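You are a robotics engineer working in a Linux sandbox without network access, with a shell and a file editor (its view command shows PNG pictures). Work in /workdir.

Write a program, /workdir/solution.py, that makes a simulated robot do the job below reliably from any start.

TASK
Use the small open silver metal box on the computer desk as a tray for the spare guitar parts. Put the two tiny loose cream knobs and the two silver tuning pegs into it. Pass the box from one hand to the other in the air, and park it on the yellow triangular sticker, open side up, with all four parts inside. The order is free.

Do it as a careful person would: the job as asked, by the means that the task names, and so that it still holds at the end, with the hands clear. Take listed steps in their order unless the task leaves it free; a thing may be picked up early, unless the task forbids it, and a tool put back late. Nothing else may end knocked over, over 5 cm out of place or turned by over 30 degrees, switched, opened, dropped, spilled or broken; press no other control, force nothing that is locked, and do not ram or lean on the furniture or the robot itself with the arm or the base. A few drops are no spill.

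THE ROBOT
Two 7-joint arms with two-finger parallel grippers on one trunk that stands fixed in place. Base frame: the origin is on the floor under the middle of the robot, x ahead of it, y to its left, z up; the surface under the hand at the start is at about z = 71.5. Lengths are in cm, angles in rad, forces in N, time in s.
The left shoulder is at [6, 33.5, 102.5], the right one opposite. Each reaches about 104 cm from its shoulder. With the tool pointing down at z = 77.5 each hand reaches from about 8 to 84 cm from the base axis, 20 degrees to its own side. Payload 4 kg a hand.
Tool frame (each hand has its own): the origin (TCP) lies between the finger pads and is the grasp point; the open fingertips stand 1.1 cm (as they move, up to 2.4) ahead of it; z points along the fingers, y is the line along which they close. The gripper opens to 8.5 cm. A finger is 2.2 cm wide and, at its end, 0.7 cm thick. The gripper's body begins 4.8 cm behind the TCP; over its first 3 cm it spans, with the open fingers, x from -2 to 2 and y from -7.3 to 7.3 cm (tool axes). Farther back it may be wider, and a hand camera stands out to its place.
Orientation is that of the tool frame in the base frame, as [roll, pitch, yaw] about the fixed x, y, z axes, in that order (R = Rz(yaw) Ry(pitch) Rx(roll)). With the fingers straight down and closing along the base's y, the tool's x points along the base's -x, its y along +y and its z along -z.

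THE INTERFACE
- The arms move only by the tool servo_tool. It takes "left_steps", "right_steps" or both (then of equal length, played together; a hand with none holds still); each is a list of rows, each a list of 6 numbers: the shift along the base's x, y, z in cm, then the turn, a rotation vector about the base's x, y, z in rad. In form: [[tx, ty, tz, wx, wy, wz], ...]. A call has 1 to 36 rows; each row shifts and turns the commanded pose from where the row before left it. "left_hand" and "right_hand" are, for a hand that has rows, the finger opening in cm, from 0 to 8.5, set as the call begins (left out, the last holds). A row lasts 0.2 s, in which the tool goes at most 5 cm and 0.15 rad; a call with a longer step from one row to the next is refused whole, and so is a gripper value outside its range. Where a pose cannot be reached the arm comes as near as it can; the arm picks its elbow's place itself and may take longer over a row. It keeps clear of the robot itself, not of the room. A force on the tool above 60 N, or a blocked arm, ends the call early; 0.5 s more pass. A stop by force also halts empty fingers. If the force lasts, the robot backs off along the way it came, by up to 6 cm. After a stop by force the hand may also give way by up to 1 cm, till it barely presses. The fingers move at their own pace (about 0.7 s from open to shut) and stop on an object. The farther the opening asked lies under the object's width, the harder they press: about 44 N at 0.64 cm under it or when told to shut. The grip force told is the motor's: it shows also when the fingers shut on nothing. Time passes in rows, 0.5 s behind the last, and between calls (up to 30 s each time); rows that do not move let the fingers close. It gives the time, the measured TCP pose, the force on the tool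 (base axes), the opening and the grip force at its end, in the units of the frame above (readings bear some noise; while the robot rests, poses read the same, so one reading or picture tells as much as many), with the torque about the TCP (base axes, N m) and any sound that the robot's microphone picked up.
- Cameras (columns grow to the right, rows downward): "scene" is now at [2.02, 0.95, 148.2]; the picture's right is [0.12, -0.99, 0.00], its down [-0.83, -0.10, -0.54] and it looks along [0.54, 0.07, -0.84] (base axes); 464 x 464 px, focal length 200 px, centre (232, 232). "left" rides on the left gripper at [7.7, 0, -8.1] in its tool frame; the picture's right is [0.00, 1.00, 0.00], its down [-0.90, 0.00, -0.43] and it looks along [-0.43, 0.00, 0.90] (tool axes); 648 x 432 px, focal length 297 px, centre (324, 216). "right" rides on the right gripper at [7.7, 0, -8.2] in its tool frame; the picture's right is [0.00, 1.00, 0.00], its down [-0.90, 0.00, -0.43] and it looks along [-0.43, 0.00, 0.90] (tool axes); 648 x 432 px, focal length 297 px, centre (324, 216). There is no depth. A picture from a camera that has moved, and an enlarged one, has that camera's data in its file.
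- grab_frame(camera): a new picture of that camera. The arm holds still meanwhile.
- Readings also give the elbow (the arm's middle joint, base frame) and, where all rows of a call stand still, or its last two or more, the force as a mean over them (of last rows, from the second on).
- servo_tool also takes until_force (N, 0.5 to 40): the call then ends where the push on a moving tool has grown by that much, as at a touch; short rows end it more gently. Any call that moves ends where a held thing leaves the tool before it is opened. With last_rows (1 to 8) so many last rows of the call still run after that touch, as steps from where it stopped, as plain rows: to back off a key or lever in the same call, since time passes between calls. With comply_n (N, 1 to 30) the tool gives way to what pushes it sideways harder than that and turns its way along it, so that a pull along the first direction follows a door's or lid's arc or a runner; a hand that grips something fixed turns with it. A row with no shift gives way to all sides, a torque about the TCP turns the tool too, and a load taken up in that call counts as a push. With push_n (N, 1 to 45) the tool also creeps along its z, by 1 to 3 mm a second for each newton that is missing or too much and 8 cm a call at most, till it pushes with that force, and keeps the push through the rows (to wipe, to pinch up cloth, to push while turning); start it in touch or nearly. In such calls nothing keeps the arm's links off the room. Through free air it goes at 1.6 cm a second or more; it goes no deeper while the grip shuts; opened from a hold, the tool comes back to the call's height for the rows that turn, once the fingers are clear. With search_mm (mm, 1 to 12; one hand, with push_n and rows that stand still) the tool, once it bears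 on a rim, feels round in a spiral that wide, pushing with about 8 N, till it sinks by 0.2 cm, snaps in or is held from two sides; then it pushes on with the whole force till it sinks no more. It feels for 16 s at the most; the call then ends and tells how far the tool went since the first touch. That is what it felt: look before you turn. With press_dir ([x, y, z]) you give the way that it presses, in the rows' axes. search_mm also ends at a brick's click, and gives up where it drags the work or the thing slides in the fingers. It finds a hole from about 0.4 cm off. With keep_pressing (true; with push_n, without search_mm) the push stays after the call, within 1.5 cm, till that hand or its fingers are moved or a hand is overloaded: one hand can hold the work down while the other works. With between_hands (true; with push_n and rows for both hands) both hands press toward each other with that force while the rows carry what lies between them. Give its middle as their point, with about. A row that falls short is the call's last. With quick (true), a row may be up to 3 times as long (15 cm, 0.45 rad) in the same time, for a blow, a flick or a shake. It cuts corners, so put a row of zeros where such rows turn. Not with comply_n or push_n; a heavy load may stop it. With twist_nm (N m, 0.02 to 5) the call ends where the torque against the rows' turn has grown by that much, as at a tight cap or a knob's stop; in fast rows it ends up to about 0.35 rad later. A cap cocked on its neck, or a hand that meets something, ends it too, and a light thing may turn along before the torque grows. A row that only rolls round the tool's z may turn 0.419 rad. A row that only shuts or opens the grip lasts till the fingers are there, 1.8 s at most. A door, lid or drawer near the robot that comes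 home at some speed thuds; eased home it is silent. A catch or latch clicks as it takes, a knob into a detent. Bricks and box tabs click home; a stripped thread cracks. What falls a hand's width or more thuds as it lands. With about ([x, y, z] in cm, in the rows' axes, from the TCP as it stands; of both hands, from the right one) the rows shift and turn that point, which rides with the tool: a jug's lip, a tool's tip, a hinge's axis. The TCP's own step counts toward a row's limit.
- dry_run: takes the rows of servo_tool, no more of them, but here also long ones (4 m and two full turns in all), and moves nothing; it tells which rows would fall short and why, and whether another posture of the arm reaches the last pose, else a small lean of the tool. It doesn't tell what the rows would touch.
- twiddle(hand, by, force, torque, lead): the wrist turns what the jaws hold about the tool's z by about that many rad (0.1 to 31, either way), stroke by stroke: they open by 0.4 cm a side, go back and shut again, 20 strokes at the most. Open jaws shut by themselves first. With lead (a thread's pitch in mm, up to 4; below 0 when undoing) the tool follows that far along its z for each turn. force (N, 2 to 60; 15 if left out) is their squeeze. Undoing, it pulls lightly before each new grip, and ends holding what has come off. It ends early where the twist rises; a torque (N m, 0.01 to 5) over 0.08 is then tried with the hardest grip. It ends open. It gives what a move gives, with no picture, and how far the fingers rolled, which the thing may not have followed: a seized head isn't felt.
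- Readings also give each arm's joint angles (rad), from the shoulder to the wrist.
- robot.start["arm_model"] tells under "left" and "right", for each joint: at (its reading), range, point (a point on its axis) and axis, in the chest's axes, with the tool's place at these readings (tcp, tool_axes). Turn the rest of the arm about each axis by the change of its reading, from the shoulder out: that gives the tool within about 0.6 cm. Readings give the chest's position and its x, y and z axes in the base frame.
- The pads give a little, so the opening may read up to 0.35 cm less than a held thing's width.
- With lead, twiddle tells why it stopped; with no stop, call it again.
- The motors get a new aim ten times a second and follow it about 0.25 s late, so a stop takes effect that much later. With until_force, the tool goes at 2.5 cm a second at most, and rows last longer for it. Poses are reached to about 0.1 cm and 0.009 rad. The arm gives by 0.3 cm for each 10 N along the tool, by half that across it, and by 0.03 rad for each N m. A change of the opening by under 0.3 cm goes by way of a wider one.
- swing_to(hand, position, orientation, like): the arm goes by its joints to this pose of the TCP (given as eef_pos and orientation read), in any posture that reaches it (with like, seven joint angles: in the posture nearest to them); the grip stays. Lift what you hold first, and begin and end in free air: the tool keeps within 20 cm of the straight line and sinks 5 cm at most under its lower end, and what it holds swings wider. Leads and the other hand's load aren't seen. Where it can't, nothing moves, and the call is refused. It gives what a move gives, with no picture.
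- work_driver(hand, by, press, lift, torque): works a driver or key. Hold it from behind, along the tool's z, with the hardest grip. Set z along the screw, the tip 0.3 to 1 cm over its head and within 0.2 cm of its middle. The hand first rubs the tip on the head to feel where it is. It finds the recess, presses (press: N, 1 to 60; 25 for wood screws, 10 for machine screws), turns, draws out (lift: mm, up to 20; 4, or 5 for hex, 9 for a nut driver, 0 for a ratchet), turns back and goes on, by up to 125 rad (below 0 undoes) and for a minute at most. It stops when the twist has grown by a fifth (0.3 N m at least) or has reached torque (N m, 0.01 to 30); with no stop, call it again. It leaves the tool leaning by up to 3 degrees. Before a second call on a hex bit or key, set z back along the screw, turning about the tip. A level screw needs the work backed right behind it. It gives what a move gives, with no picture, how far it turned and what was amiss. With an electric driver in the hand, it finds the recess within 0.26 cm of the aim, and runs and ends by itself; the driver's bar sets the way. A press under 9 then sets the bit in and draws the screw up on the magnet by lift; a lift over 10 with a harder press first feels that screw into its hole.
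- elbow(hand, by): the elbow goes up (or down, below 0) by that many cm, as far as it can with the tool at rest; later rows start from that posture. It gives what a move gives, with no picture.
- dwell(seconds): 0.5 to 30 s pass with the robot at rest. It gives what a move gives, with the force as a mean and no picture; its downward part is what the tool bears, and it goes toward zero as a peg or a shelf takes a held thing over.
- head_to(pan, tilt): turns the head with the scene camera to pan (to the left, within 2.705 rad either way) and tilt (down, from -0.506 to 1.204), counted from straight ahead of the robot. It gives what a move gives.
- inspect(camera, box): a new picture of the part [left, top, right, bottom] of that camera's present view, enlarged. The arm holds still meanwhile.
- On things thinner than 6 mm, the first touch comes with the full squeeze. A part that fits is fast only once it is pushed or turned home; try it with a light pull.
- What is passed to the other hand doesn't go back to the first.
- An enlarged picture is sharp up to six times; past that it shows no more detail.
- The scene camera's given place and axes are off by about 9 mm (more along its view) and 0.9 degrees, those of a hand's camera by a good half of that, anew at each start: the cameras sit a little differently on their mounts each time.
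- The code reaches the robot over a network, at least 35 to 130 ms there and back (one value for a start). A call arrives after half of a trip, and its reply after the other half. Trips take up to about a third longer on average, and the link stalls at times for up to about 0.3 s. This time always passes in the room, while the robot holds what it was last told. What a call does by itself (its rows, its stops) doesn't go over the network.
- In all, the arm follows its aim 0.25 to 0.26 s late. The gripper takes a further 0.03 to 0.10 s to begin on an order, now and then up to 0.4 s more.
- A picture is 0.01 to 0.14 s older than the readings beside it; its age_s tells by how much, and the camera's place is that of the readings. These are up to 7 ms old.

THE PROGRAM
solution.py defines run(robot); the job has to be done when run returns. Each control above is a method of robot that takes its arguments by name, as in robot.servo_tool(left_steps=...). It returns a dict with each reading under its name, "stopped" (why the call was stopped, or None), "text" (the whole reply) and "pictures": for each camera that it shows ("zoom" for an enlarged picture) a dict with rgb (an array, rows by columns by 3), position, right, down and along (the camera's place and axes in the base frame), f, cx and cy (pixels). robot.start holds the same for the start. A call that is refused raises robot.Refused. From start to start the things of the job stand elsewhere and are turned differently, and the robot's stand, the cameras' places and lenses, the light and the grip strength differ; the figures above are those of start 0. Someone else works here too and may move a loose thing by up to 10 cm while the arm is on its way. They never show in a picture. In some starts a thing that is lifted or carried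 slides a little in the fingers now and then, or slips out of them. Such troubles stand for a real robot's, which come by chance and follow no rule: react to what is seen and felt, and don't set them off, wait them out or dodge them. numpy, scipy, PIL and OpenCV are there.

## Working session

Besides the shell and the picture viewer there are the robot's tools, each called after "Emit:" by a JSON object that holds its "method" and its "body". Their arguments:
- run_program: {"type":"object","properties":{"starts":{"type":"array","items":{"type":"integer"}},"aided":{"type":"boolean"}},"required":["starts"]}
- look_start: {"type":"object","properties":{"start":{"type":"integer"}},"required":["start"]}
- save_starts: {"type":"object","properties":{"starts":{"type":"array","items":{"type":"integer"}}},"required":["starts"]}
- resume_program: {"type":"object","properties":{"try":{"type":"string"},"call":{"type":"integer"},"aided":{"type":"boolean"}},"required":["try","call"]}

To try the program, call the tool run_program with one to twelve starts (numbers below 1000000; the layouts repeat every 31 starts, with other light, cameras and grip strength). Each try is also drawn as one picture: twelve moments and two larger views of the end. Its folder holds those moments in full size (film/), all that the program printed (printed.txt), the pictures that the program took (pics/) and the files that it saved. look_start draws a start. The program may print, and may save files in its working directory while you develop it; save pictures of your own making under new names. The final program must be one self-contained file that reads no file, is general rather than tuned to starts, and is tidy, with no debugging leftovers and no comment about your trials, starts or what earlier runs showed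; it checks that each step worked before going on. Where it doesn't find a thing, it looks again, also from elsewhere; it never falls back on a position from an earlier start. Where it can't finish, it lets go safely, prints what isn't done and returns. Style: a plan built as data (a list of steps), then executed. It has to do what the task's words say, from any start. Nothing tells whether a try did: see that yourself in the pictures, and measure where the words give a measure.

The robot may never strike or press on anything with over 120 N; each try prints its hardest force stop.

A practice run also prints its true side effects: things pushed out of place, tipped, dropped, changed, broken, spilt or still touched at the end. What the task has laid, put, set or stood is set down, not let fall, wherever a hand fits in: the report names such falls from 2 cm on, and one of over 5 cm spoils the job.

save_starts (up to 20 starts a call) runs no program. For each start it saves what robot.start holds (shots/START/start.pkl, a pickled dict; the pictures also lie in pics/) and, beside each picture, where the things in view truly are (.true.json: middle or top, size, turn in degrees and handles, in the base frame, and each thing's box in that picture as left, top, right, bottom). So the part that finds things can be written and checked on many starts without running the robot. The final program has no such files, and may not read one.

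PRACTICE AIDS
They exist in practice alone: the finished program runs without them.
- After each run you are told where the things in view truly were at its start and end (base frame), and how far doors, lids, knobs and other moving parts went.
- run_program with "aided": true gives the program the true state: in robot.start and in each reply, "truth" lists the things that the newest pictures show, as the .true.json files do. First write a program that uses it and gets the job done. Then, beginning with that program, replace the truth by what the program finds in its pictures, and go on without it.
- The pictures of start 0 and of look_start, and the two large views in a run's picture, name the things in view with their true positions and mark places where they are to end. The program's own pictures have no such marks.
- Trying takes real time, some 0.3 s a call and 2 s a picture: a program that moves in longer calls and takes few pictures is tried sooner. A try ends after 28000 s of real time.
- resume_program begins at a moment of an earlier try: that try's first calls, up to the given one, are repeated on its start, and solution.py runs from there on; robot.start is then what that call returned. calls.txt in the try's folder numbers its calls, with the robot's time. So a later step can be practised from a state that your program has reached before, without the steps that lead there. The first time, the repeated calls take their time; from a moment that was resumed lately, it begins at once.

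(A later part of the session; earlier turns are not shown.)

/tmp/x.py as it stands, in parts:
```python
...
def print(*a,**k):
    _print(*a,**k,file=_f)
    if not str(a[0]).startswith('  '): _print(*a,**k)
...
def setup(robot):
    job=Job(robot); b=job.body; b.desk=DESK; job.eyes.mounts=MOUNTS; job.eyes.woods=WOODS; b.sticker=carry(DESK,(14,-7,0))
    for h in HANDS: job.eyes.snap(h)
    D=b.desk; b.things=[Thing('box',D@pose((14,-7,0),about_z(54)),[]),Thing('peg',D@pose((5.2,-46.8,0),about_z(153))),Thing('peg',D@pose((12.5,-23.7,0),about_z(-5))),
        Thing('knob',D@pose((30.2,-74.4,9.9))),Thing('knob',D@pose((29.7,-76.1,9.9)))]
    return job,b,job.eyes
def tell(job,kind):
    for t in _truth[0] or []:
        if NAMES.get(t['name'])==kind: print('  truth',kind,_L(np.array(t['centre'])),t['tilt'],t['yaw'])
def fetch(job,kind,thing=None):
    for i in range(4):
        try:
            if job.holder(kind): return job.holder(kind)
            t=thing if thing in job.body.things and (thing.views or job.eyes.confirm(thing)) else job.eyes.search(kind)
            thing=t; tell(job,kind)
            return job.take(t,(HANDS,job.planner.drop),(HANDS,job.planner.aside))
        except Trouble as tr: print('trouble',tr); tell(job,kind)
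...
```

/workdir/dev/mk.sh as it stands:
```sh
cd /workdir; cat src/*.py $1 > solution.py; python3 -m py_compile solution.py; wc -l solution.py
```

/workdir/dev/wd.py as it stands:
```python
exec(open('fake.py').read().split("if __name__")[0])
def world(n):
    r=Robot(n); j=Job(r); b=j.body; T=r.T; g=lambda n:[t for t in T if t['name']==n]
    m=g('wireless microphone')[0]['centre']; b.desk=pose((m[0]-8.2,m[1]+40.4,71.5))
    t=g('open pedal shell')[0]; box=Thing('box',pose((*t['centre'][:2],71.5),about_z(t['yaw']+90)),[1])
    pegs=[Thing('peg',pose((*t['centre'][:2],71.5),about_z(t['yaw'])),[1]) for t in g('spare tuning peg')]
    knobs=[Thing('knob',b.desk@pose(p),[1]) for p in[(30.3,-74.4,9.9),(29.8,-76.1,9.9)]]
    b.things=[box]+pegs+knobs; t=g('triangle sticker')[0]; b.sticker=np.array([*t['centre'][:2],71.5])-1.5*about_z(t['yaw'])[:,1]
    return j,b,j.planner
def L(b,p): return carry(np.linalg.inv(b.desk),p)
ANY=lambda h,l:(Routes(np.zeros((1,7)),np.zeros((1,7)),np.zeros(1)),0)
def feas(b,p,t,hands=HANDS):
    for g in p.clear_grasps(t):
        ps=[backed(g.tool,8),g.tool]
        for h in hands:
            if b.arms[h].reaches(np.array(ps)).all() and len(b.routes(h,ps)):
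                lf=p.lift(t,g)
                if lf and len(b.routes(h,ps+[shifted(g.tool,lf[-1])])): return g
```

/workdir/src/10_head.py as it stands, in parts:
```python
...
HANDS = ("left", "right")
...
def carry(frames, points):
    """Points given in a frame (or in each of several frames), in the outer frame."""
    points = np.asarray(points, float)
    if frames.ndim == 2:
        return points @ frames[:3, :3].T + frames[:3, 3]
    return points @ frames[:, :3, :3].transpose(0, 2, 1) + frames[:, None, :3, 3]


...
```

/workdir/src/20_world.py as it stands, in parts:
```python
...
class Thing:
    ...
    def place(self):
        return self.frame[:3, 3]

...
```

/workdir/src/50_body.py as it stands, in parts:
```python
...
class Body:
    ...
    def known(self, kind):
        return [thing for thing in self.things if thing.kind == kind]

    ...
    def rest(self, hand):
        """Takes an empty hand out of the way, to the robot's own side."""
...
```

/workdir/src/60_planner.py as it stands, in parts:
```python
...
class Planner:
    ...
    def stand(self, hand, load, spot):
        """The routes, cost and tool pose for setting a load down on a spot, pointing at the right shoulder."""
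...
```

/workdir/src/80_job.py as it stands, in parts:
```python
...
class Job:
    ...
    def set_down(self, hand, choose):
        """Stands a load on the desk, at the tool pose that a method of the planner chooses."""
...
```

```bash
cd /workdir; grep -m1 "knob slipped" -B14 -A45 runs/023_start135/trace.txt | cut -c1-170; grep -v '^    #' runs/023_start135/trace.txt | sed -n 14,75p | cut -c1-170
```

```text
  check #71 [0.97, 1.09] knob True [ 30.46 -74.45   9.9 ]  0s
    #72 t188.0 servo r [ 28.93 -70.31  15.6 ] az-70 t48 w3.01 F0.8  
    #73 t190.1 servo r [ 29.91 -72.99  12.94] az-70 t48 w3.01 F0.8  
    #74 t191.5 servo r [ 29.9  -73.    12.94] az-70 t48 w1.02 F0.3  
    #75 t192.5 servo r [ 30.   -73.    13.91] az-70 t48 w1.02 F0.9  
    #76 t193.8 servo r [ 29.18 -71.09  16.37] az-70 t48 w1.02 F0.6  
    #77 t214.2 swing r [ 25.41 -66.51  15.09] az-70 t41 w0.94 F0.5  
    #78 t215.9 swing r [ 21.55 -61.24  14.35] az-85 t30 w0.94 F1.1  
    #79 t217.1 swing r [ 22.8  -66.03  17.1 ] az-91 t35 w0.94 F0.2  
    #80 t218.8 swing r [ 22.32 -59.85  14.7 ] az-90 t28 w0.94 F0.6  
    #81 t220.0 swing r [ 21.36 -53.33  12.63] az-92 t22 w0.94 F0.7  
    #82 t221.1 swing r [ 19.94 -48.31  11.14] az-95 t16 w0.0 F1.6  STOP ng left the tool; the commanded pose is now the measured one
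    #83 t222.7 dwell r [ 19.97 -48.43  11.16] az-94 t17 w0.0 F0.7  
    #84 t224.6 servo r [ 19.99 -48.3   11.16] az-94 t17 w0.96 F0.9  
trouble in 'put the first knob into the box': the knob slipped out of the right hand
    #85 t231.4 swing r [ 17.6  -51.26  18.16] az-101 t7 w0.96 F0.6  
    #86 t234.4 swing r [ 16.21 -51.1   20.32] az-133 t0 w0.96 F0.6  
    #87 t236.0 servo r [ 16.22 -51.11  20.32] az-133 t0 w8.51 F0.7  
    #89 t242.9 swing r [ 18.55 -49.52  23.02] az23 t2 w8.51 F1.3  
    #90 t249.2 swing r [ 18.59 -47.56  25.71] az38 t3 w8.51 F0.9  
    #91 t252.6 swing r [ 15.41 -45.48  24.12] az149 t2 w8.51 F0.4  
  pick_out #96 [0.32, 0.84, 0.3, 0.44, 0.25, 0.42, 0.22, 0.36, 0.18, 0.18, 0.13, 0.16, 0.14, 0.29, 0.13, 0.28] knob 0.84 [ 23.24 -42.06   3.19]  7s
    #97 t265.4 swing r [ 20.65 -45.44  22.79] az36 t3 w8.51 F1.0  
    #98 t271.4 swing r [ 22.17 -43.64  16.69] az3 t1 w8.51 F0.7  
    #99 t276.0 swing r [ 22.52 -41.76  12.39] az33 t0 w8.51 F0.7  
    #101 t282.3 swing r [ 22.   -41.67  11.47] az-171 t2 w8.51 F0.6  
    #102 t288.4 swing r [ 22.47 -40.95  11.99] az148 t2 w8.51 F0.4  
    #103 t290.8 swing r [ 22.77 -40.59  12.44] az133 t2 w8.51 F0.2  
  pick_out #106 [0.5, 0.82, 0.48, 0.83] knob 0.83 [ 23.42 -41.79   3.21]  2s
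    #107 t295.7 swing r [ 21.14 -48.59  22.82] az-23 t8 w8.51 F1.3  
    #108 t296.7 swing r [ 16.14 -44.99  23.19] az1 t5 w8.51 F1.6  
    #110 t303.2 swing r [ 19.   -87.93  35.39] az-39 t29 w8.51 F0.7  
    #111 t305.7 swing r [  -4.41 -111.31   27.06] az-89 t31 w8.51 F1.1  
    #112 t307.6 swing r [ -6.03 -95.15  12.43] az-65 t7 w8.51 F0.9  
    #113 t309.4 swing r [  1.31 -79.98  14.68] az30 t20 w8.51 F0.8  
  pick_out #114 [0.37, 0.42, 0.37, 1.09] knob 1.09 [ 23.19 -42.12   3.19]  1s
    #115 t317.4 swing r [ -8.99 -87.07  42.48] az148 t0 w8.51 F0.6  
    #116 t318.8 servo l [-8.99  6.93 40.51] az-138 t0 w3.41 F0.9  
    #117 t325.3 swing l [ 21.68 -26.08  19.65] az-131 t14 w3.41 F0.3  
    #118 t327.5 swing l [ 23.11 -41.23  13.02] az22 t0 w3.41 F0.6  
  check #119 [1.03, 1.03] knob True [ 23.94 -41.96   3.19]  0s
    #120 t332.4 swing l [ 23.86 -41.1   13.07] az-52 t0 w3.41 F1.0  
  check #121 [1.01, 1.0] knob True [ 23.95 -41.96   3.19]  0s
    #122 t334.9 servo l [ 23.86 -41.1    9.07] az-33 t0 w3.41 F1.0  
    #123 t337.1 servo l [ 23.86 -41.02   5.13] az178 t0 w3.41 F1.5  
    #124 t338.4 servo l [ 23.88 -41.37   5.37] az-101 t0 w0.38 F3.2  
    #125 t340.3 servo l [ 23.87 -41.38   5.38] az-101 t0 w3.39 F0.6  
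    #126 t341.1 servo l [ 23.79 -40.7    4.79] az96 t0 w3.39 F0.3  
    #127 t342.2 servo l [ 23.86 -41.2    9.15] az79 t0 w3.39 F1.0  
    #128 t343.4 servo l [ 23.84 -41.03  13.02] az-84 t0 w3.39 F0.8  
trouble in 'put the first knob into the box': the left hand shut to 0.38 cm at the knob
    #129 t349.6 swing l [ 4.24  4.86 38.37] az117 t23 w3.39 F0.9  
    #130 t352.2 swing l [-8.97  6.91 40.49] az-71 t0 w3.39 F0.6  
    #131 t357.6 swing r [ 24.7  -73.04  24.4 ] az-30 t10 w8.51 F0.9  
  check #133 [1.35, 1.35] knob True [ 29.93 -76.09   9.9 ]  0s
    #134 t362.3 servo r [ 24.68 -73.07  24.43] az-30 t10 w3.01 F1.5  
    #135 t365.4 swing r [ 27.32 -71.39  21.08] az-37 t35 w3.01 F0.5  
    #136 t366.3 swing r [ 25.81 -72.64  19.57] az-40 t35 w3.01 F0.3  
  check #137 [1.18, 1.25] knob True [ 29.95 -76.12   9.9 ]  0s
    #138 t369.0 servo r [ 27.67 -74.21  16.42] az-40 t35 w3.01 F0.9  
  pick_out #106 [0.5, 0.82, 0.48, 0.83] knob 0.83 [ 23.42 -41.79   3.21]  2s
  pick_out #114 [0.37, 0.42, 0.37, 1.09] knob 1.09 [ 23.19 -42.12   3.19]  1s
  check #119 [1.03, 1.03] knob True [ 23.94 -41.96   3.19]  0s
  check #121 [1.01, 1.0] knob True [ 23.95 -41.96   3.19]  0s
trouble in 'put the first knob into the box': the left hand shut to 0.38 cm at the knob
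  check #133 [1.35, 1.35] knob True [ 29.93 -76.09   9.9 ]  0s
  check #137 [1.18, 1.25] knob True [ 29.95 -76.12   9.9 ]  0s
  check #158 [1.14, 1.24] box True [ 7.55 -5.37  0.1 ]  0s
  check_stowed #163 [0.21] knob seen=False [3.72 0.02 0.4 ]  0s
  check #164 [1.17, 1.21] box True [ 7.58 -5.35  0.1 ]  0s
  pick_out #176 [0.33, 0.85, 0.21, 0.31, 0.19, 0.32, 0.08, 0.3, 0.08, 0.31, 0.07, 0.31, 0.07, 0.31, 0.07, 0.34, 0.06, 0.35] knob 0.79 [ 23.27 -41.89   3.19]  7s
  pick_out #184 [0.51, 0.85, 0.5, 0.84] knob 0.79 [ 23.36 -41.76   3.21]  1s
  pick_out #194 [0.34, 0.88, 0.11, 0.21, 0.1, 0.37, -0.01, 0.38, 0.01, 0.39, 0.25, 0.39, 0.2, 0.34, 0.17, 0.38, 0.12, 0.39] knob 0.81 [ 23.18 -42.02   3.19]  8s
  pick_out #203 [0.47, 0.84, 0.45, 0.83, 0.36, 0.49, 0.37, 0.54] knob 0.78 [ 23.3  -41.77   3.2 ]  3s
  pick_out #211 [0.38, 0.99] knob 0.92 [ 23.19 -42.1    3.19]  0s
  check #216 [1.05, 1.05] knob True [ 23.89 -41.95   3.19]  0s
  check #219 [1.3, 0.72] knob True [ 23.28 -42.06   3.19]  0s
  check #222 [0.99, 0.75] knob True [ 23.86 -41.94   3.19]  0s
  check #225 [1.28, 0.7] knob True [ 23.25 -42.03   3.19]  1s
trouble in 'put the second knob into the box': the knob does not stay in place
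  check #228 [1.03, 0.69] knob True [ 23.86 -41.94   3.19]  0s
  check #231 [1.29, 0.69] knob True [ 23.25 -42.04   3.19]  1s
  check #234 [1.04, 0.6] knob True [ 23.24 -42.03   3.19]  1s
trouble in 'put the second knob into the box': the left hand shut to 0.39 cm at the knob
  pick_out #253 [0.36, 0.83, 0.13, 0.32, 0.09, 0.34, 0.11, 0.3, 0.07, 0.34, 0.11, 0.33, 0.07, 0.35, 0.19, 0.49, 0.24, 0.36] knob 0.72 [ 23.27 -41.64   3.19]  8s
  pick_out #261 [0.48, 0.78, 0.49, 0.78] knob 0.67 [ 23.34 -41.54   3.21]  2s
  pick_out #271 [0.37, 0.86, 0.14, 0.32, 0.14, 0.33, 0.09, 0.3, 0.09, 0.32, 0.33, 0.35, 0.33, 0.39, 0.12, 0.28, 0.1, 0.3] knob 0.74 [ 23.28 -41.67   3.19]  8s
  pick_out #279 [0.45, 0.78, 0.46, 0.79] knob 0.68 [ 23.33 -41.51   3.21]  2s
  pick_out #288 [0.35, 0.96, 0.37, 0.36, 0.07, 0.02, 0.24, 0.41, 0.16, 0.27] knob 0.83 [ 23.16 -41.88   3.19]  2s
  pick_out #300 [0.47, 0.8, 0.46, 0.8] knob 0.69 [ 23.36 -41.57   3.2 ]  2s
  pick_out #311 [0.45, 0.73, 0.23, 0.43, 0.33, 0.72, 0.27, 0.39, 0.28, 0.31] knob 0.72 [ 22.46 -18.36   3.24]  4s
  pick_out #323 [0.29, 0.4] knob 0.40 [ 20.63 -17.57   3.21]  1s
  pick_out #328 [0.36, 0.93] knob 0.93 [ 22.39 -41.37   3.13]  0s
  check #332 [0.91, 0.91] knob True [ 23.79 -41.69   3.13]  0s
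  check #335 [1.25, 0.66] knob True [ 23.23 -41.82   3.13]  0s
  check #338 [0.95, 0.67] knob True [ 23.8  -41.7    3.13]  0s
  check #341 [1.26, 0.65] knob True [ 23.24 -41.83   3.13]  0s
trouble in 'put the second knob into the box': the knob does not stay in place
  check #344 [0.93, 0.61] knob True [ 23.81 -41.71   3.13]  0s
  check #347 [1.27, 0.65] knob True [ 23.25 -41.83   3.13]  1s
  check #350 [0.92, 0.59] knob True [ 23.82 -41.7    3.13]  1s
  check #353 [1.26, 0.65] knob True [ 23.25 -41.83   3.13]  1s
trouble in 'put the second knob into the box': the knob does not stay in place
  check #356 [0.89, 0.59] knob True [ 23.27 -41.83   3.13]  1s
trouble in 'put the second knob into the box': the left hand shut to 0.35 cm at the knob
  pick_out #377 [0.37, 0.8, 0.12, 0.2, 0.11, 0.21, 0.3, 0.43, 0.24, 0.33, 0.14, 0.29, 0.13, 0.25, 0.02, 0.33, 0.02, 0.34] knob 0.64 [ 23.25 -41.62   3.19]  8s
  pick_out #387 [0.51, 0.81, 0.51, 0.81] knob 0.65 [ 23.3  -41.52   3.19]  2s
  pick_out #397 [0.41, 0.8, 0.09, 0.33, 0.09, 0.35, 0.11, 0.32, 0.1, 0.34, 0.27, 0.36, 0.28, 0.35, 0.08, 0.36, 0.09, 0.36] knob 0.65 [ 23.21 -41.61   3.19]  9s
  pick_out #405 [0.52, 0.83, 0.52, 0.81] knob 0.66 [ 23.28 -41.54   3.2 ]  2s
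  pick_out #414 [0.38, 1.0, 0.06, 0.01, 0.36, 0.39, 0.29, 0.43, 0.16, 0.28] knob 0.80 [ 23.08 -41.84   3.18]  2s
  pick_out #426 [0.5, 0.83, 0.5, 0.83] knob 0.67 [ 23.28 -41.52   3.19]  2s
  pick_out #438 [0.47, 0.82, 0.18, 0.41, 0.26, 0.42, 0.32, 0.3, 0.2, 0.39] knob 0.71 [ 22.92 -41.61   3.15]  4s
  pick_out #448 [0.49, 0.79, 0.49, 0.79] knob 0.64 [ 23.29 -41.53   3.16]  2s
  pick_out #456 [0.38, 0.9, 0.01, 0.09, 0.19, 0.26, 0.26, 0.29, 0.07, 0.15] knob 0.84 [ 22.5  -41.29   3.15]  2s
  pick_out #466 [0.53, 0.82, 0.52, 0.82] knob 0.66 [ 23.27 -41.49   3.19]  2s
  pick_out #473 [0.23, 0.24] knob 0.24 [  4.61 -51.57   0.79]  1s
  pick_out #486 [0.14, 0.35, 0.39, 0.29, 0.33, 0.26, 0.0, 0.33, 0.15, 0.25] knob 0.39 [ 38.22 -10.82   0.  ]  3s
  pick_out #495 [0.46, 0.45, 0.35, 1.01, 0.35, 0.48, 0.36, 0.46, 0.12, 0.31, 0.12, 0.39, 0.41, 0.51] knob 0.81 [ 23.23 -42.45   3.19]  4s
  pick_out #502 [0.46, 0.84, 0.46, 0.84] knob 0.68 [ 23.29 -41.56   3.19]  2s
  pick_out #514 [0.22, 0.64, 0.33, 0.27, 0.31, 0.41, 0.22, 0.29, 0.3, 0.42] knob 0.64 [ 28.43 -24.18   3.77]  4s
  pick_out #519 [0.35, 0.35] knob 0.35 [ 28.19 -25.29   3.65]  1s
  pick_out #524 [0.16, 0.87, 0.15, 0.18, 0.28, 0.23, 0.18, 0.24, 0.06, 0.16] knob 0.87 [ 22.4  -41.22   3.13]  2s
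```

```bash
cd /workdir; sed -n 73,353p src/20_world.py
```

```text
# The furniture, in the desk frame. The monitor frame lies under the front of the square screen.
DESK_DEPTH, DESK_WIDTH, DESK_HEIGHT = 50.0, 94.0, 71.5
RISER_TOP, FOOT_TOP = 8.5, 9.9
STAND_FOOT = (8.0, -79.7, 8.0)
MONITOR = pose((26.4, -83.4, 0), about_z(-36))
DESK_TOP = block((0, DESK_DEPTH), (-DESK_WIDTH, 0), (-30, 0))
RISER = block((20.5, 52), (-93.5, -56.3), (6.5, RISER_TOP))
MONITOR_FOOT = block((-3.6, 12.6), (5.8, 23.8), (RISER_TOP, FOOT_TOP)).within(MONITOR)
KEY_TOPS = pose((27.1, -33.3, 2.72), Rotation.from_euler("xyz", (0.15, -3.9, 2), degrees=True).as_matrix())
KEYBOARD = [part.within(KEY_TOPS) for part in (
    block((-9.6, 9.5), (-23, 23), (-4, -0.9)),
    block((-6.4, 2.8), (-20.6, 20.6), (-1, 0)), block((2.8, 5), (-12.5, 20.6), (-1, 0)))]
SUPPORTS = [DESK_TOP, drum(*STAND_FOOT[:2], (0, 1.3), STAND_FOOT[2]), *KEYBOARD, RISER, MONITOR_FOOT]
FURNITURE = SUPPORTS + [
    drum(22.5, -58.5, (0, 7), 1.6),                                     # riser leg
    drum(26, -66, (0, 4), 3),                                           # what lies under the riser
    block((-5.5, -4.2), (8.5, 21), (RISER_TOP, 9.3)).within(MONITOR),   # pen
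    block((-0.2, 5), (-3, 33.3), (14.7, 45.2)).within(MONITOR),         # square screen
    block((4.7, 8), (10.8, 18.9), (FOOT_TOP, 15)).within(MONITOR),      # its neck
    block((-6, 8), (18, 26), (27.5, 46.5)).within(MONITOR),             # headphones
    rod((-3.4, 22.3, 28), (-3.9, 22.5, 13), -0.7).within(MONITOR),      # their cord, which gives way
    rod((-3.9, 22.5, 13), (-7.2, 29.4, 7), -0.7).within(MONITOR),
    block((37.5, 44), (-54.5, -12), (0, 32.5)),                         # wide screen
    drum(27.2, -90.5, (RISER_TOP, 19), 3.2),                            # can
    drum(33, -87.5, (RISER_TOP, 15), 2.8),                              # cup
    block((-3, 3.5), (-80, -77.5), (-6, 4)),                            # clamp
    rod((8, -79.7, 0), (8, -79.7, 32), 1.7),                            # stand
    rod((6.5, -79.7, 32.4), (9.5, -79.7, 32.4), 2.6),                   # hinge
    rod((9, -79.7, 32.4), (9, -47.8, 16.5), 1.3),                       # boom
    rod((9, -60.5, 23), (12, -59.7, 23.5), 1.2),                        # its thumb screw
    rod((9, -47.5, 16.5), (8.4, -45.5, 11), 1.0),                       # microphone clip
    rod((8.2, -42.6, 11.4), (8.2, -38.2, 27.9), 2.8),                   # microphone
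    rod((8.3, -43.5, 9), (8.3, -46.5, 5.3), 0.4),                       # loop hanging from it
    block((-120, 70), (9, 90), (-70, 7)),                               # bench on the left
    block((8, 70), (15, 90), (7, 19)),                                  # things on it
    block((3, 70), (-160, -96), (-70, 24)),                             # stack on the right
    block((53, 70), (-160, 90), (-70, 150)),                            # wall
]
CLEAR_GROUND = [block((2, 16.5), (-68, -2), (-1, 0)), block((2, 30), (-68, -58), (-1, 0)),
                block((21, 32), (-79, -58), (RISER_TOP - 1, RISER_TOP))]
TRUNK = [
    block((-14, 18.5), (-44, 44), (80, 89.6)),
    rod((-2, 0, 0), (-2, 0, 140), 5),
    rod((0, 0, 146), (0, 0, 152), 9),
    rod((6, 33, 90), (6, 33, 101), 5),
    rod((6, -33, 90), (6, -33, 101), 5),
]


def ground(points):
    """The points (desk frame) set onto the highest surface over them on which a thing can lie."""
    points = np.array(points, float) * (1, 1, 0)
    for solid in SUPPORTS:
        normal, top = solid.frame[:3, 2], carry(solid.frame, solid.half[2] * UP)
        on_top = points + ((top - points) @ normal / normal[2])[..., None] * UP
        over = Obstacles([solid]).distance(on_top) < 0.01
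        points[over] = on_top[over]
    return points


# The things of the job. Each frame lies under the thing's middle, with x along its length.
BOX_LENGTH, BOX_WIDTH, BOX_HEIGHT, WALL, FLOOR = 12.0, 6.6, 3.6, 0.25, 0.4


def box_walls(thickness):
    x, y, heights = BOX_LENGTH / 2 - WALL, BOX_WIDTH / 2 - WALL, (0, BOX_HEIGHT)
    return ([block((-x - WALL, x + WALL), sorted((s * y, s * (y + thickness))), heights) for s in (-1, 1)]
            + [block(sorted((s * x, s * (x + thickness))), (-y - WALL, y + WALL), heights) for s in (-1, 1)])


BOX_FLOOR, FULL_BOX = (block((-BOX_LENGTH / 2, BOX_LENGTH / 2), (-BOX_WIDTH / 2, BOX_WIDTH / 2), (0, top))
                       for top in (FLOOR, BOX_HEIGHT))
SHAPES = {
    "box": box_walls(WALL) + [BOX_FLOOR],
    "knob": [drum(0, 0, (0, 0.33), 0.75), drum(0, 0, (0.5, 1.8), 0.54, 0.17)],
    "peg": [block((-2.08, 0.1), (-0.78, 0.78), (0, 0.95), 0.12),    # body
            block((1.0, 2.13), (-0.87, 0.87), (0, 1.73), 0.3),      # button
            rod((-1.93, 0, 1.38), (1.0, 0, 1.38), 0.24),            # shaft
            rod((-1.0, 0, 1.6), (-1.0, 0, 2.71), 0.28)],            # post
}


def ring(count):
    angles = np.linspace(0, 2 * np.pi, count, endpoint=False)
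    return np.column_stack([np.cos(angles), np.sin(angles)])


def outline_points(solid):
    """The corners of a block, or points round both ends of a drum, without the swelling."""
    signs = [(*xy, z) for xy in (ring(16) if solid.round else itertools.product((-1, 1), repeat=2)) for z in (-1, 1)]
    return carry(solid.frame, np.unique(np.array(signs) * solid.half, axis=0))


@dataclass(eq=False)
class Thing:
    kind: str
    frame: np.ndarray
    views: list = field(default_factory=list)       # the pictures that show it where it now is

    @property
    def place(self):
        return self.frame[:3, 3]

    def solids(self):
        return [s.within(self.frame) for s in SHAPES[self.kind]]

    def bulk(self):
        """Its solids, with a box taken as full."""
        return [FULL_BOX.within(self.frame)] if self.kind == "box" else self.solids()

    def balls(self):
        """Balls (rows of x, y, z, radius) that span the thing, in its own frame."""
        if self.kind == "box":
            steps = np.linspace(-1, 1, 5)
            return np.array([(x * BOX_LENGTH / 2, y * BOX_WIDTH / 2, z, 0)
                             for x in steps for y in steps[::2] for z in (0, BOX_HEIGHT)])
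        return np.array([(*point, solid.pad) for solid in SHAPES[self.kind]
                         for point in outline_points(solid)[::3 if solid.round else 1]])

    def bottom(self):
        balls = self.balls()
        return (carry(self.frame, balls[:, :3])[:, 2] - balls[:, 3]).min()


# ---------------------------------------------------------------- the hand and the arm

PAD_HALF, PAD_THICK = 1.1, 0.65
HAND_BODY = np.array([
    (0, 0, -27, 5.8), (0, 0, -23, 5.2), (0, 0, -19, 4.7), (0, 0, -16, 4.5), (0, 0, -13.5, 4.4), (0, 0, -11.3, 4.2),
    (0, 1.8, -7.4, 2.7), (0, -1.8, -7.4, 2.7),
    (-4.8, 1.2, -8.9, 0.8), (-4.8, -1.2, -8.9, 0.8), (-4.8, 1.2, -12, 0.8), (-4.8, -1.2, -12, 0.8),
    (8.3, 0.6, -10.1, 2.2), (8.3, -0.6, -10.1, 2.2), (5.5, 0, -11.5, 1.3),
    (5.8, 2.7, -15.5, 3.1), (5.8, 0, -15.5, 3.1), (5.8, -2.7, -15.5, 3.1)])


def tip_reach(opening):
    """How far the fingertips stand ahead of the TCP."""
    return np.interp(opening, (0, 1.5, 3.5, 5, 6.6, 7.6, 8.5), (2.4, 2.4, 2.3, 2.1, 1.75, 1.45, 1.1))


def finger_balls(opening, fine=True):
    """Both fingers with their links, as balls in the tool frame."""
    tip, inner = tip_reach(opening), opening / 2
    across = np.linspace(-PAD_HALF, PAD_HALF, 5 if fine else 2)
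    balls = [(x, inner + y, tip - back, 0) for x in across
             for y, backs in ((0, (0, 0.6, 1.2, 1.9, 2.7)), (PAD_THICK, (0,)), (2 * PAD_THICK, (0.7, 1.3, 2, 2.7, 3.4)))
             for back in (backs if fine else backs[:1])]
    knuckle = np.array([inner + 2.45, tip - 4.9])
    elbow = np.array([np.interp(opening, (0, 3.5, 8.5), (5.6, 6.0, 6.3)), np.interp(opening, (0, 8.5), (-7, -9))])
    for x in (-0.6, 0.6):
        balls += [(x, *(knuckle + share * (elbow - knuckle)), 0.85) for share in (0, 0.25, 0.5, 0.75, 1)]
        balls += [(1.9 * x, inner + 0.8, tip - 4.5, 0.75), (1.9 * x, inner / 2 + 1.0, tip / 2 - 6.3, 0.8)]
    balls = np.array(balls)
    return np.vstack([balls, balls * (1, -1, 1, 1)])


def hand_balls(opening, fine=True):
    return np.vstack([HAND_BODY, finger_balls(opening, fine)])


class Arm:
    """Kinematics of one arm, from the model that the robot tells."""
    LINKS = ((1, 3, np.linspace(0.45, 0.85, 3), 6.5), (3, 5, np.zeros(1), 8.0),
             (3, 5, np.linspace(0.2, 0.8, 4), 5.8), (3, 5, np.ones(1), 6.5))

    def __init__(self, start, hand):
        model = start["arm_model"][hand]
        chest = pose(start["chest position"], np.array(start["chest axes"]).T)
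        self.rest = np.array(model["at"])
        self.low, self.high = np.array(model["range"]).T
        self.points = carry(chest, model["point"])
        self.axes = unit(np.array(model["axis"]) @ chest[:3, :3].T)
        self.tool = chest @ pose(model["tcp"], Rotation.from_matrix(np.array(model["tool_axes"]).T).as_matrix())
        self.cross = np.array([np.cross(np.eye(3), axis) for axis in self.axes])
        tool, points, axes = (v[0] for v in self.forward(np.zeros(7)))
        self.shoulder, self.straight = points[1], tool[:3, :3]
        self.upper, self.lower = points[3, 2] - points[1, 2], points[5, 2] - points[3, 2]
        self.wrist = tool[2, 3] - points[5, 2]
        self.signs = np.sign(axes.sum(1))

    def forward(self, joints):
        """Tool poses, and a point and the direction of each joint axis, for rows of joint angles."""
        turn = (np.atleast_2d(joints) - self.rest)[:, :, None, None]
        spins = np.eye(3) + np.sin(turn) * self.cross + (1 - np.cos(turn)) * (self.cross @ self.cross)
        link = np.tile(np.eye(4), (len(turn), 1, 1))
        points, axes = np.empty((2, len(turn), 7, 3))
        for j in range(7):
            points[:, j] = link[:, :3, :3] @ self.points[j] + link[:, :3, 3]
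            axes[:, j] = link[:, :3, :3] @ self.axes[j]
            link[:, :3, :3] = link[:, :3, :3] @ spins[:, j]
            link[:, :3, 3] = points[:, j] - link[:, :3, :3] @ self.points[j]
        return link @ self.tool, points, axes

    def follow(self, joints, targets, rounds=6):
        """The joint angles nearest to the given ones that reach the targets, and whether they do."""
        joints = np.array(np.atleast_2d(joints), float)
        for _ in range(rounds):
            tools, points, axes = self.forward(joints)
            turn = Rotation.from_matrix(targets[..., :3, :3] @ tools[:, :3, :3].transpose(0, 2, 1)).as_rotvec()
            error = np.hstack([(targets[..., :3, 3] - tools[:, :3, 3]) / 30, turn])
            rates = np.concatenate([np.cross(axes, tools[:, None, :3, 3] - points) / 30, axes], 2)
            step = rates @ np.linalg.solve(rates.transpose(0, 2, 1) @ rates + 2e-4 * np.eye(6), error[..., None])
            joints += step[..., 0] * np.minimum(1, 0.3 / (np.abs(step).max(1) + 1e-9))
        return joints, np.linalg.norm(error, axis=1) < 2e-3

    def slack(self, joints):
        """How far the joints are from their ends, the elbow from being stretched."""
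        low = self.low + (0, 0, 0, 0.15, 0, 0, 0)
        return np.minimum(joints - low, self.high - joints).min(-1)

    def reaches(self, targets):
        span = np.linalg.norm(targets[..., :3, 3] - self.wrist * targets[..., :3, 2] - self.shoulder, axis=-1)
        return (span > 27) & (span < self.upper + self.lower - 0.6)

    def rough_postures(self, targets):
        """Joint angles that nearly reach tool poses, for a range of elbow places and both ways of the wrist."""
        swivels = np.radians(np.arange(-100, 101, 12.5))
        targets = targets[self.reaches(targets)]
        targets, swivel = np.repeat(targets, len(swivels), 0), np.tile(swivels, len(targets))[:, None]
        line = targets[:, :3, 3] - self.wrist * targets[:, :3, 2] - self.shoulder
        span = np.linalg.norm(line, axis=1, keepdims=True)
        ahead, side = line / span, unit(np.cross(line, UP))
        forth = (self.upper ** 2 - self.lower ** 2 + span ** 2) / (2 * span)
        elbow = forth * ahead + np.sqrt(self.upper ** 2 - forth ** 2) * (
            np.cos(swivel) * np.cross(side, ahead) + np.sin(swivel) * side)
        upper, lower = unit(elbow), unit(line - elbow)
        hinge = unit(np.cross(upper, lower))
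        upper_axes, lower_axes = (np.stack([np.cross(hinge, v), hinge, v], 2) for v in (upper, lower))
        hand_axes = lower_axes.transpose(0, 2, 1) @ targets[:, :3, :3] @ self.straight.T
        bend = np.arccos((upper * lower).sum(1))[:, None]
        shoulder = self.ball_joint(upper_axes, self.signs[1])
        joints = self.signs * np.vstack([np.hstack([shoulder, bend, self.ball_joint(hand_axes, way)])
                                         for way in (1, -1)])
        return joints[self.slack(joints) > -0.05]

    def postures(self, target):
        joints = self.rough_postures(target[None])
        if not len(joints):
            return joints
        joints, reached = self.follow(joints, target)
        return joints[reached & (self.slack(joints) > 0.08)]

    @staticmethod
    def ball_joint(axes, way):
        """The turns about z, y and z that give these axes."""
        return np.column_stack([np.arctan2(way * axes[:, 1, 2], way * axes[:, 0, 2]),
                                way * np.arccos(np.clip(axes[:, 2, 2], -1, 1)),
                                np.arctan2(way * axes[:, 2, 1], -way * axes[:, 2, 0])])

    def link_balls(self, points):
        """Centres and radii of balls that cover the upper arm and the forearm."""
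        centres = [points[:, None, a] + shares[:, None] * (points[:, None, b] - points[:, None, a])
                   for a, b, shares, _ in self.LINKS]
        return np.concatenate(centres, 1), np.concatenate([np.full(len(s), r) for _, _, s, r in self.LINKS])

    def gaps(self, joints, balls, obstacles):
        """The tool poses, and the gaps to the obstacles of the links and of balls that ride on the tool."""
        tools, points, _ = self.forward(joints)
        centres, radii = self.link_balls(points)
        return tools, obstacles.distance(centres) - radii, obstacles.distance(carry(tools, balls[:, :3])) - balls[:, 3]

    def clearance(self, joints, balls, obstacles):
        return np.hstack(self.gaps(joints, balls, obstacles)[1:]).min(1)

    def solids(self, joints, opening):
        """The arm and its hand as an obstacle to the other one."""
        (tool,), (points,), _ = self.forward(joints)
        return [rod(points[1], points[3], 6), rod(points[3], points[5], 5.5)] + hand_solids(tool, opening)


def hand_solids(tool, opening):
    tip, inner = tip_reach(opening), opening / 2
    parts = [rod((0, 0, -31), (0, 0, -24), 5.5), drum(0, 0, (-24, -10), 4.0),
             block((-2.1, 2.1), (-7.4, 7.4), (-10, -5.5)), block((-2, 2), (-inner - 4, inner + 4), (-5.5, tip - 4)),
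             block((-5.6, 0), (-1.8, 1.8), (-12.6, -8.2)), block((0, 10), (-1.7, 1.7), (-12.5, -8.2)),
             block((0, 8), (-4.8, 4.8), (-18.2, -13))]
    parts += [block((-PAD_HALF, PAD_HALF), sorted((s * inner, s * (inner + 2 * PAD_THICK))), (tip - 4, tip))
              for s in (-1, 1)]
    return [part.within(tool) for part in parts]
```

View /workdir/runs/022_start117/pics/036_right.png

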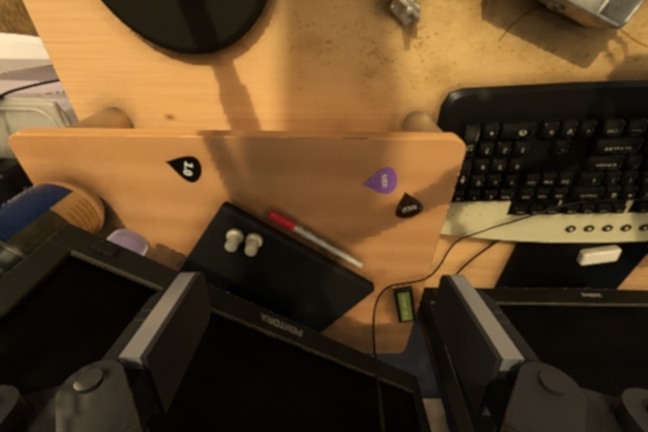

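```bash
cd /workdir; cat dev/fake.py dev/x3.py dev/pre38.py dev/t60.py; cat /tmp/r.py | head -50
```

```text
"""kinematic stand-in: runs the job offline with truth from shots"""
import sys,pickle,time,json,types
import glob
for f in sorted(glob.glob('/workdir/src/[1-6]*.py')): exec(compile(open(f).read(),f,'exec'))
np.set_printoptions(precision=1,suppress=True,linewidth=170)
def truth(s):
    T={}
    for c in['scene','left','right']:
        for t in json.load(open(f'/workdir/shots/{s}/pics/000_{c}.true.json'))['things']: T[(t['name'],tuple(t['centre']))]=t
    return list(T.values())
def desc(T):
    z=T[:3,2]; return f"az{heading(z):4.0f} t{np.degrees(np.arccos(min(1,-z[2]))):2.0f}{'F' if T[2,0]>.01 else ' '}"
VERB=False
class Robot:
    class Refused(Exception): pass
    def __init__(s,n):
        s.start=pickle.load(open(f'/workdir/shots/{n}/start.pkl','rb')); s.st=dict(s.start); s.T=truth(n); s.arms={h:Arm(s.start,h) for h in HANDS}; s.t=0; s.n=0; s.shut=1.; s.track=[]
    def set(s,h,q):
        T=s.arms[h].forward(q)[0][0]; s.st=dict(s.st); s.n+=1
        s.st.update({h+'_joint angles':list(q),h+'_eef_pos':T[:3,3],h+'_orientation':Rotation.from_matrix(T[:3,:3]).as_euler('xyz'),'stopped':None})
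        b=s.body; l=b.loads[h]
        s.hi=max(getattr(s,'hi',0),T[2,3]); s.back=min(getattr(s,'back',99),T[0,3])
        if l: s.track.append((l.thing.kind,carry(np.linalg.inv(b.desk)@T,l.frame[:3,3])))
        if VERB: print(f'   {s.t:5.0f} {h[0]}',carry(np.linalg.inv(b.desk),T[:3,3]),desc(T),q,f'clr{s.arms[h].clearance(q,b.balls(h),b.obstacles(h))[0]:.1f}',l.thing.kind if l else '')
        return s.st
    def swing_to(s,hand,position,orientation,like):
        s.t+=1+2.9*np.abs(np.array(like)-s.st[hand+'_joint angles']).max(); return s.set(hand,np.array(like))
    def servo_tool(s,**k):
        h='left' if 'left_steps' in k else 'right'; q=np.array(s.st[h+'_joint angles']); T=s.arms[h].forward(q)[0][0]
        for r in k[h+'_steps']:
            T=pose(T[:3,3]+r[:3],Rotation.from_rotvec(r[3:]).as_matrix()@T[:3,:3]); q=s.arms[h].follow(q,T)[0][0]; s.t+=.2
        s.t+=.5; o=s.set(h,q)
        if h+'_hand' in k: o[h+'_width']=k[h+'_hand'] or s.shut
        return o
RealEyes=Eyes
class Eyes(RealEyes):
    def __init__(s,body): RealEyes.__init__(s,body); body.robot.body=body
    def snap(s,hand,*a): return types.SimpleNamespace(hand=hand,without=lambda t:types.SimpleNamespace(hand=hand))
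    def survey(s):
        b=s.body; T=b.robot.T; g=lambda n:[t for t in T if t['name']==n]
        m=g('wireless microphone')[0]['centre']; b.desk=pose((m[0]-8.2,m[1]+40.4,71.5))
        for h in HANDS: b.line(h,shifted(b.tool(h),UP*(114-b.tool(h)[2,3])),step=3)
        b.doubt=1.5
        for v in STRIP_LOOKS:
            if not s.look(*v): print('no view',v)
        b.doubt=0
        for v in RISER_LOOKS:
            if not s.look(*v): print('no view',v)
        t=g('open pedal shell')[0]; box=Thing('box',pose((*t['centre'][:2],71.5),about_z(t['yaw']+90)),[1])
        pegs=[Thing('peg',pose((*t['centre'][:2],71.5),about_z(t['yaw'])),[1]) for t in g('spare tuning peg')]
        knobs=[Thing('knob',b.desk@pose(p),[1]) for p in[(30.3,-74.4,9.9),(29.8,-76.1,9.9)]]
        b.things=[box]+pegs+knobs; t=g('triangle sticker')[0]; b.sticker=np.array([*t['centre'][:2],71.5])-1.5*about_z(t['yaw'])[:,1]
        print(f'  survey t{b.robot.t:.0f} cpu{time.process_time()-T0:.0f}')
    def check(s,h,t): t.views=[1]; return True
    def check_box_in(s,*a): pass
    def check_stowed(s,h,p,b): p.views=[1]
exec(open('/workdir/src/80_job.py').read())
_co=Job.close_on
def co(self,hand,thing,way,grip):
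    self.body.robot.shut=grip.width; print(f'  {hand[0]} takes {thing.kind} w{grip.width} {desc(way[-1])}',end=';'); _co(self,hand,thing,way,grip)
Job.close_on=co
def risk(tr):
    P=np.vstack([np.linspace(a,b,int(np.linalg.norm(b-a))+2)[:-1] for a,b in zip(tr,tr[1:])]); N=np.random.default_rng(0).normal(size=(200,2))
    h=np.maximum(P[:,2]-ground(P)[:,2],0); Q=P[:,None,:2]+N*(.5+.35*h)[:,None,None]; x,y=Q[...,0],Q[...,1]
    off=((x<0)|(y>0)).mean(); kb=((x>17.3)&(y>-56.3)&(y<-10.5)).mean(); RISK.append((off*len(P),kb*len(P),len(P)))
    return f' off{off:.2f} kb{kb:.2f} h{h.mean():.1f} len{len(P)}'
RISK=[]
_lg=Job.let_go
def lg(self,hand,o):
    t=self.body.loads[hand].thing; _lg(self,hand,o); r=self.body.robot; loc=np.linalg.inv(self.body.desk if t.kind=='box' else self.body.known('box')[0].frame)@t.frame
    tr=np.array([p for k,p in r.track]); r.track=[]; G=Obstacles(CLEAR_GROUND).distance(tr)
    print(f' > {desc(self.body.tool(hand))} {loc[:3,3]} yaw{heading(loc[:3,0]):.0f} lean{lean(loc):.0f} risk{risk(tr)} t{r.t:.0f} n{r.n} cpu{time.process_time()-T0:.0f}',flush=True)
Job.let_go=lg
_p=print
def print(*a,**k):
    if a and str(a[0]).startswith('the box stands'): return
    _p(*a,**k)
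if __name__=='__main__':
    VERB='-v' in sys.argv
    for n in[int(a) for a in sys.argv[1:] if a!='-v']:
        T0=time.process_time(); print('start',n); r=Robot(n); run(r); print('  risk cm',np.sum(RISK,0)); RISK.clear(); print(f'  END {n} t{r.t:.0f} hi{r.hi:.0f} back{r.back:.0f} cpu{time.process_time()-T0:.0f}')
def setup(robot):
    job=Job(robot); b=job.body; b.desk=DESK; job.eyes.mounts=MOUNTS; job.eyes.woods=WOODS; b.sticker=carry(DESK,(14,-7,0))
    for h in HANDS: job.eyes.snap(h)
    D=b.desk; b.things=[Thing('box',D@pose((14,-7,0),about_z(54)),[]),Thing('peg',D@pose((5.2,-46.8,0),about_z(153))),Thing('peg',D@pose((12.5,-23.7,0),about_z(-5))),
        Thing('knob',D@pose((30.2,-74.4,9.9))),Thing('knob',D@pose((29.7,-76.1,9.9)))]
    return job,b,job.eyes
def tell(job,kind):
    for t in _truth[0] or []:
        if NAMES.get(t['name'])==kind: print('  truth',kind,_L(np.array(t['centre'])),t['tilt'],t['yaw'])
def fetch(job,kind,thing=None):
    for i in range(4):
        try:
            if job.holder(kind): return job.holder(kind)
            t=thing if thing in job.body.things and (thing.views or job.eyes.confirm(thing)) else job.eyes.search(kind)
            thing=t; tell(job,kind)
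            return job.take(t,(HANDS,job.planner.drop),(HANDS,job.planner.aside))
        except Trouble as tr: print('trouble',tr); tell(job,kind)
def drops(job,kind,thing,spots):
    b=job.body
    for x,y,h in spots:
        hand=fetch(job,kind,thing)
        if not hand: print('GAVE UP'); return
        try:
            load=b.loads[hand]; thing=load.thing
            r,_,T=job.planner.stand(hand,load,carry(b.desk,ground([(x,y,0)])[0]+h*UP))
            if T is None: print('no spot',x,y); continue
            b.rest(OTHER[hand]); b.travel(hand,r.best(b.joints(hand))); b.line(hand,T)
            job.let_go(hand,3.5); b.lose(thing); b.lost=b.lost[-1:]; b.call('dwell',seconds=1); print('dropped',kind,x,y,h)
        except Trouble as tr: print('trouble',tr)
    return fetch(job,kind,thing)
def until(job,kind,n):
    for i in range(5):
        if job.stowed(kind,n): return
        try: job.stow(kind,n)
        except Trouble as tr: print('trouble',tr)
DESK=np.array([[0.9999939076577904, 0.003490651415223735, 0.0, 40.05712805242274], [-0.003490651415223735, 0.9999939076577904, 0.0, 40.12765105592236], [0.0, 0.0, 1.0, 71.50186698346457], [0.0, 0.0, 0.0, 1.0]])
MOUNTS={h:np.array(v) for h,v in {'left': [0.05529265177913632, -0.17606425791426833, 0.738904752790169, -0.002100042758002433, 0.0031790565765765252, 0.008814321197682582], 'right': [-0.4979393058662896, 0.18373751508012587, -0.2426642331457521, 0.006116986324274101, 0.007462313890977188, -0.0017863854857512332]}.items()}
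WOODS={'left': 0.8937758505344391, 'right': 0.8969798292982039}
exec(open('wd.py').read())
for n in map(int,sys.argv[1:]):
    j,b,p=world(n); box=b.known('box')[0]; box.frame=pose(b.sticker,about_z(heading(b.sticker-b.arms['right'].shoulder)))
    class R: pass
    for k in b.known('knob'):
        pk=p.pick(k,HANDS,p.drop,False); h=pk.hand; load=Load.taken(k,pk.way_in[-1],pk.grip); arm=b.arms[h]
        q=pk.posture
        for T in [*pk.way_in,*pk.way_out]: q=arm.follow(q,T)[0][0]
        routes,_,tool=p.drop(h,load); goal=routes.best(q)
        O=Obstacles(b.furniture()+TRUNK+b.loose(but=[k])); balls=np.vstack([hand_balls(1.1,False),load.balls()])
        f=PathFinder(arm,balls,O,b.desk,load,b.random); f.ends,f.margin=np.array([q,goal]),1.2; f.at_ends=arm.clearance(f.ends,balls,O)
        def show(w):
            if not w: return '   none   '
            P=f.load_places(arm.forward(f.divided(w[0][1]))[0]); i=np.argmin(abs(P[:,1]+42)); return f'{w[0][0]:5.0f} x{P[i,0]:2.0f} z{P[i,2]:2.0f}'
        t0=time.process_time(); out=[show(f.relaxed([q,goal]))]; t1=time.process_time()
        for _ in range(4): out.append(show(f.relaxed(f.low_way())))
        print(n,b.desk[:2,3].round(),' | '.join(out),f'{t1-t0:.0f}s {(time.process_time()-t1)/4:.0f}s',flush=True)
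        b.things.remove(k)
def _run(robot):
    job,b,e=setup(robot); job.has_passed=True
    for off in [(0,0),(1.5,2.0),(-3.5,-0.5)]:
        for i in range(4):
            try:
                if not job.holder('box'): job.take(e.find('box'),(['left'],job.planner.park))
                break
            except Trouble as tr: print('trouble',tr); tell(job,'box')
        if not job.holder('box'): print('GAVE UP'); return
        try:
            load=b.loads['left']; thing=load.thing
            peg=max(b.known('peg'),key=lambda t:t.place[1]); print('peg',_L(peg.place)); b.things.remove(peg)
            r,_,T=job.planner.stand('left',load,peg.place*(1,1,0)+(off[0],off[1],b.desk[2,3]+4.3))
            b.things.append(peg)
            if T is None: print('no spot'); continue
            b.travel('left',r.best(b.joints('left'))); b.line('left',T)
            job.let_go('left',8.5); b.lose(thing); b.lost=b.lost[-1:]; b.call('dwell',seconds=1); print('dropped',off)
        except Trouble as tr: print('trouble',tr)
        for i in range(4):
            try:
                if job.parked(): break
                job.park_box(); tell(job,'box')
            except Trouble as tr: print('trouble',tr); tell(job,'box'); tell(job,'peg')
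        peg=max(b.known('peg'),key=lambda t:t.place[1]); peg.views=[]
        try: e.find('peg'); tell(job,'peg')
        except Trouble as tr: print('trouble',tr)
```

```bash
cd /workdir; cp -r src src_v023; cat > /tmp/r.py <<'E'
def _run(robot):
    job,b,e=setup(robot); job.has_passed=True
    for spot in [(11,-33,0),(12,-57,0)]:
        for i in range(3):
            try:
                k=max([k for k in b.known('knob') if k.place[2]>75],key=lambda t:t.place[1])
                hand=fetch(job,'knob',k); load=b.loads[hand]
                job.set_down(hand,lambda h,l:job.planner.stand(h,l,carry(b.desk,spot))); tell(job,'knob'); break
            except Trouble as tr: print('trouble',tr)
    for h in HANDS: b.rest(h)
    print('calls',_n[0])
E
cat dev/pre38.py dev/trace.py dev/x3.py /tmp/r.py > /tmp/x.py; sh dev/mk.sh /tmp/x.py
```

```text
2366 solution.py
```

Emit:
{"method": "resume_program", "body": {"try": "009_start38", "call": 118, "aided": true}}

```text
start 38: the program crashed; ended at 416 s after 60 calls; force stops 0; side effects: none; picture: runs/024_start38/film.png
truly, at the start (base frame, cm): spare guitar knob middle [70.3, -34.4, 82.3], turned -90.0 degrees; open pedal shell middle [46.3, 1.9, 73.3], turned 98.0 degrees; spare guitar knob middle [69.8, -36.0, 82.3], turned -90.0 degrees; spare tuning peg middle [44.3, 18.7, 73.0], turned 14.0 degrees; spare tuning peg middle [45.2, -6.8, 73.0], turned 153.0 degrees; triangle sticker middle [55.1, 33.2, 71.5], turned -90.0 degrees; wireless microphone middle [48.2, -0.4, 91.1], turned -90.0 degrees; alt key middle [61.1, 21.3, 73.6], slid to -0.0 (shut 0.0, open 0.3); function key middle [61.0, 23.6, 73.6], slid to -0.0 (shut 0.0, open 0.3); control key middle [60.9, 25.9, 73.6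], slid to -0.0 (shut 0.0, open 0.3); letter z key middle [62.9, 22.1, 73.7], slid to -0.0 (shut 0.0, open 0.3); letter x key middle [62.9, 20.3, 73.7], slid to -0.0 (shut 0.0, open 0.3); shift key middle [62.8, 25.0, 73.7], slid to -0.0 (shut 0.0, open 0.3); letter c key middle [63.0, 18.4, 73.7], slid to -0.0 (shut 0.0, open 0.3); space key middle [61.3, 14.5, 73.5], slid to -0.0 (shut 0.0, open 0.3); letter v key middle [63.1, 16.6, 73.7], slid to -0.0 (shut 0.0, open 0.3)
truly, at the end (base frame, cm): open pedal shell middle [53.9, 33.1, 73.4], turned 144.0 degrees; spare guitar knob middle [53.0, -16.6, 72.4], turned -163.0 degrees; spare tuning peg middle [52.5, 16.3, 73.0], turned -5.0 degrees; spare tuning peg middle [45.2, -6.8, 73.0], turned 153.0 degrees; triangle sticker middle [55.1, 33.2, 71.5], turned -90.0 degrees; keypad period key middle [62.3, -11.2, 73.5], slid to -0.0 (shut 0.0, open 0.3); keypad enter key middle [63.3, -13.0, 73.5], slid to -0.0 (shut 0.0, open 0.3); keypad zero key middle [62.2, -8.5, 73.5], slid to -0.0 (shut 0.0, open 0.3); keypad three key middle [64.1, -11.1, 73.6], slid to -0.0 (shut 0.0, open 0.3); keypad two key middle [64.1, -9.3, 73.6], slid to -0.0 (shut 0.0, open 0.3); keypad one key middle [64.0, -7.5, 73.6], slid to -0.0 (shut 0.0, open 0.3); forward arrow key middle [62.1, -5.3, 73.5], slid to -0.0 (shut 0.0, open 0.3); down arrow key middle [62.0, -3.5, 73.5], slid to -0.0 (shut 0.0, open 0.3); keypad four key middle [65.8, -7.4, 73.8], slid to -0.0 (shut 0.0, open 0.3); egg shaker middle [65.4, -25.9, 73.9], turned -90.0 degrees; up arrow key middle [63.8, -3.4, 73.6], slid to -0.0 (shut 0.0, open 0.3)
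truly, parts that move: alt key slides from 0 (shut) to 3 (open) mm: -0 at the start, -0 to -0 on the way, -0 at the end; function key slides from 0 (shut) to 3 (open) mm: -0 at the start, -0 to -0 on the way, -0 at the end; control key slides from 0 (shut) to 3 (open) mm: -0 at the start, -0 to -0 on the way, -0 at the end; letter z key slides from 0 (shut) to 3 (open) mm: -0 at the start, -0 to -0 on the way, -0 at the end; letter x key slides from 0 (shut) to 3 (open) mm: -0 at the start, -0 to -0 on the way, -0 at the end; shift key slides from 0 (shut) to 3 (open) mm: -0 at the start, -0 to -0 on the way, -0 at the end; letter c key slides from 0 (shut) to 3 (open) mm: -0 at the start, -0 to -0 on the way, -0 at the end; space key slides from 0 (shut) to 3 (open) mm: -0 at the start, -0 to -0 on the way, -0 at the end
trouble the knob slipped out of the right hand
cpu 47 sim 415.8
Traceback (most recent call last):
  File "solution.py", line 2317, in run
    try: _run(robot)
         ~~~~^^^^^^^
  File "solution.py", line 2361, in _run
    k=max([k for k in b.known('knob') if k.place[2]>75],key=lambda t:t.place[1])
ValueError: max() iterable argument is empty
```

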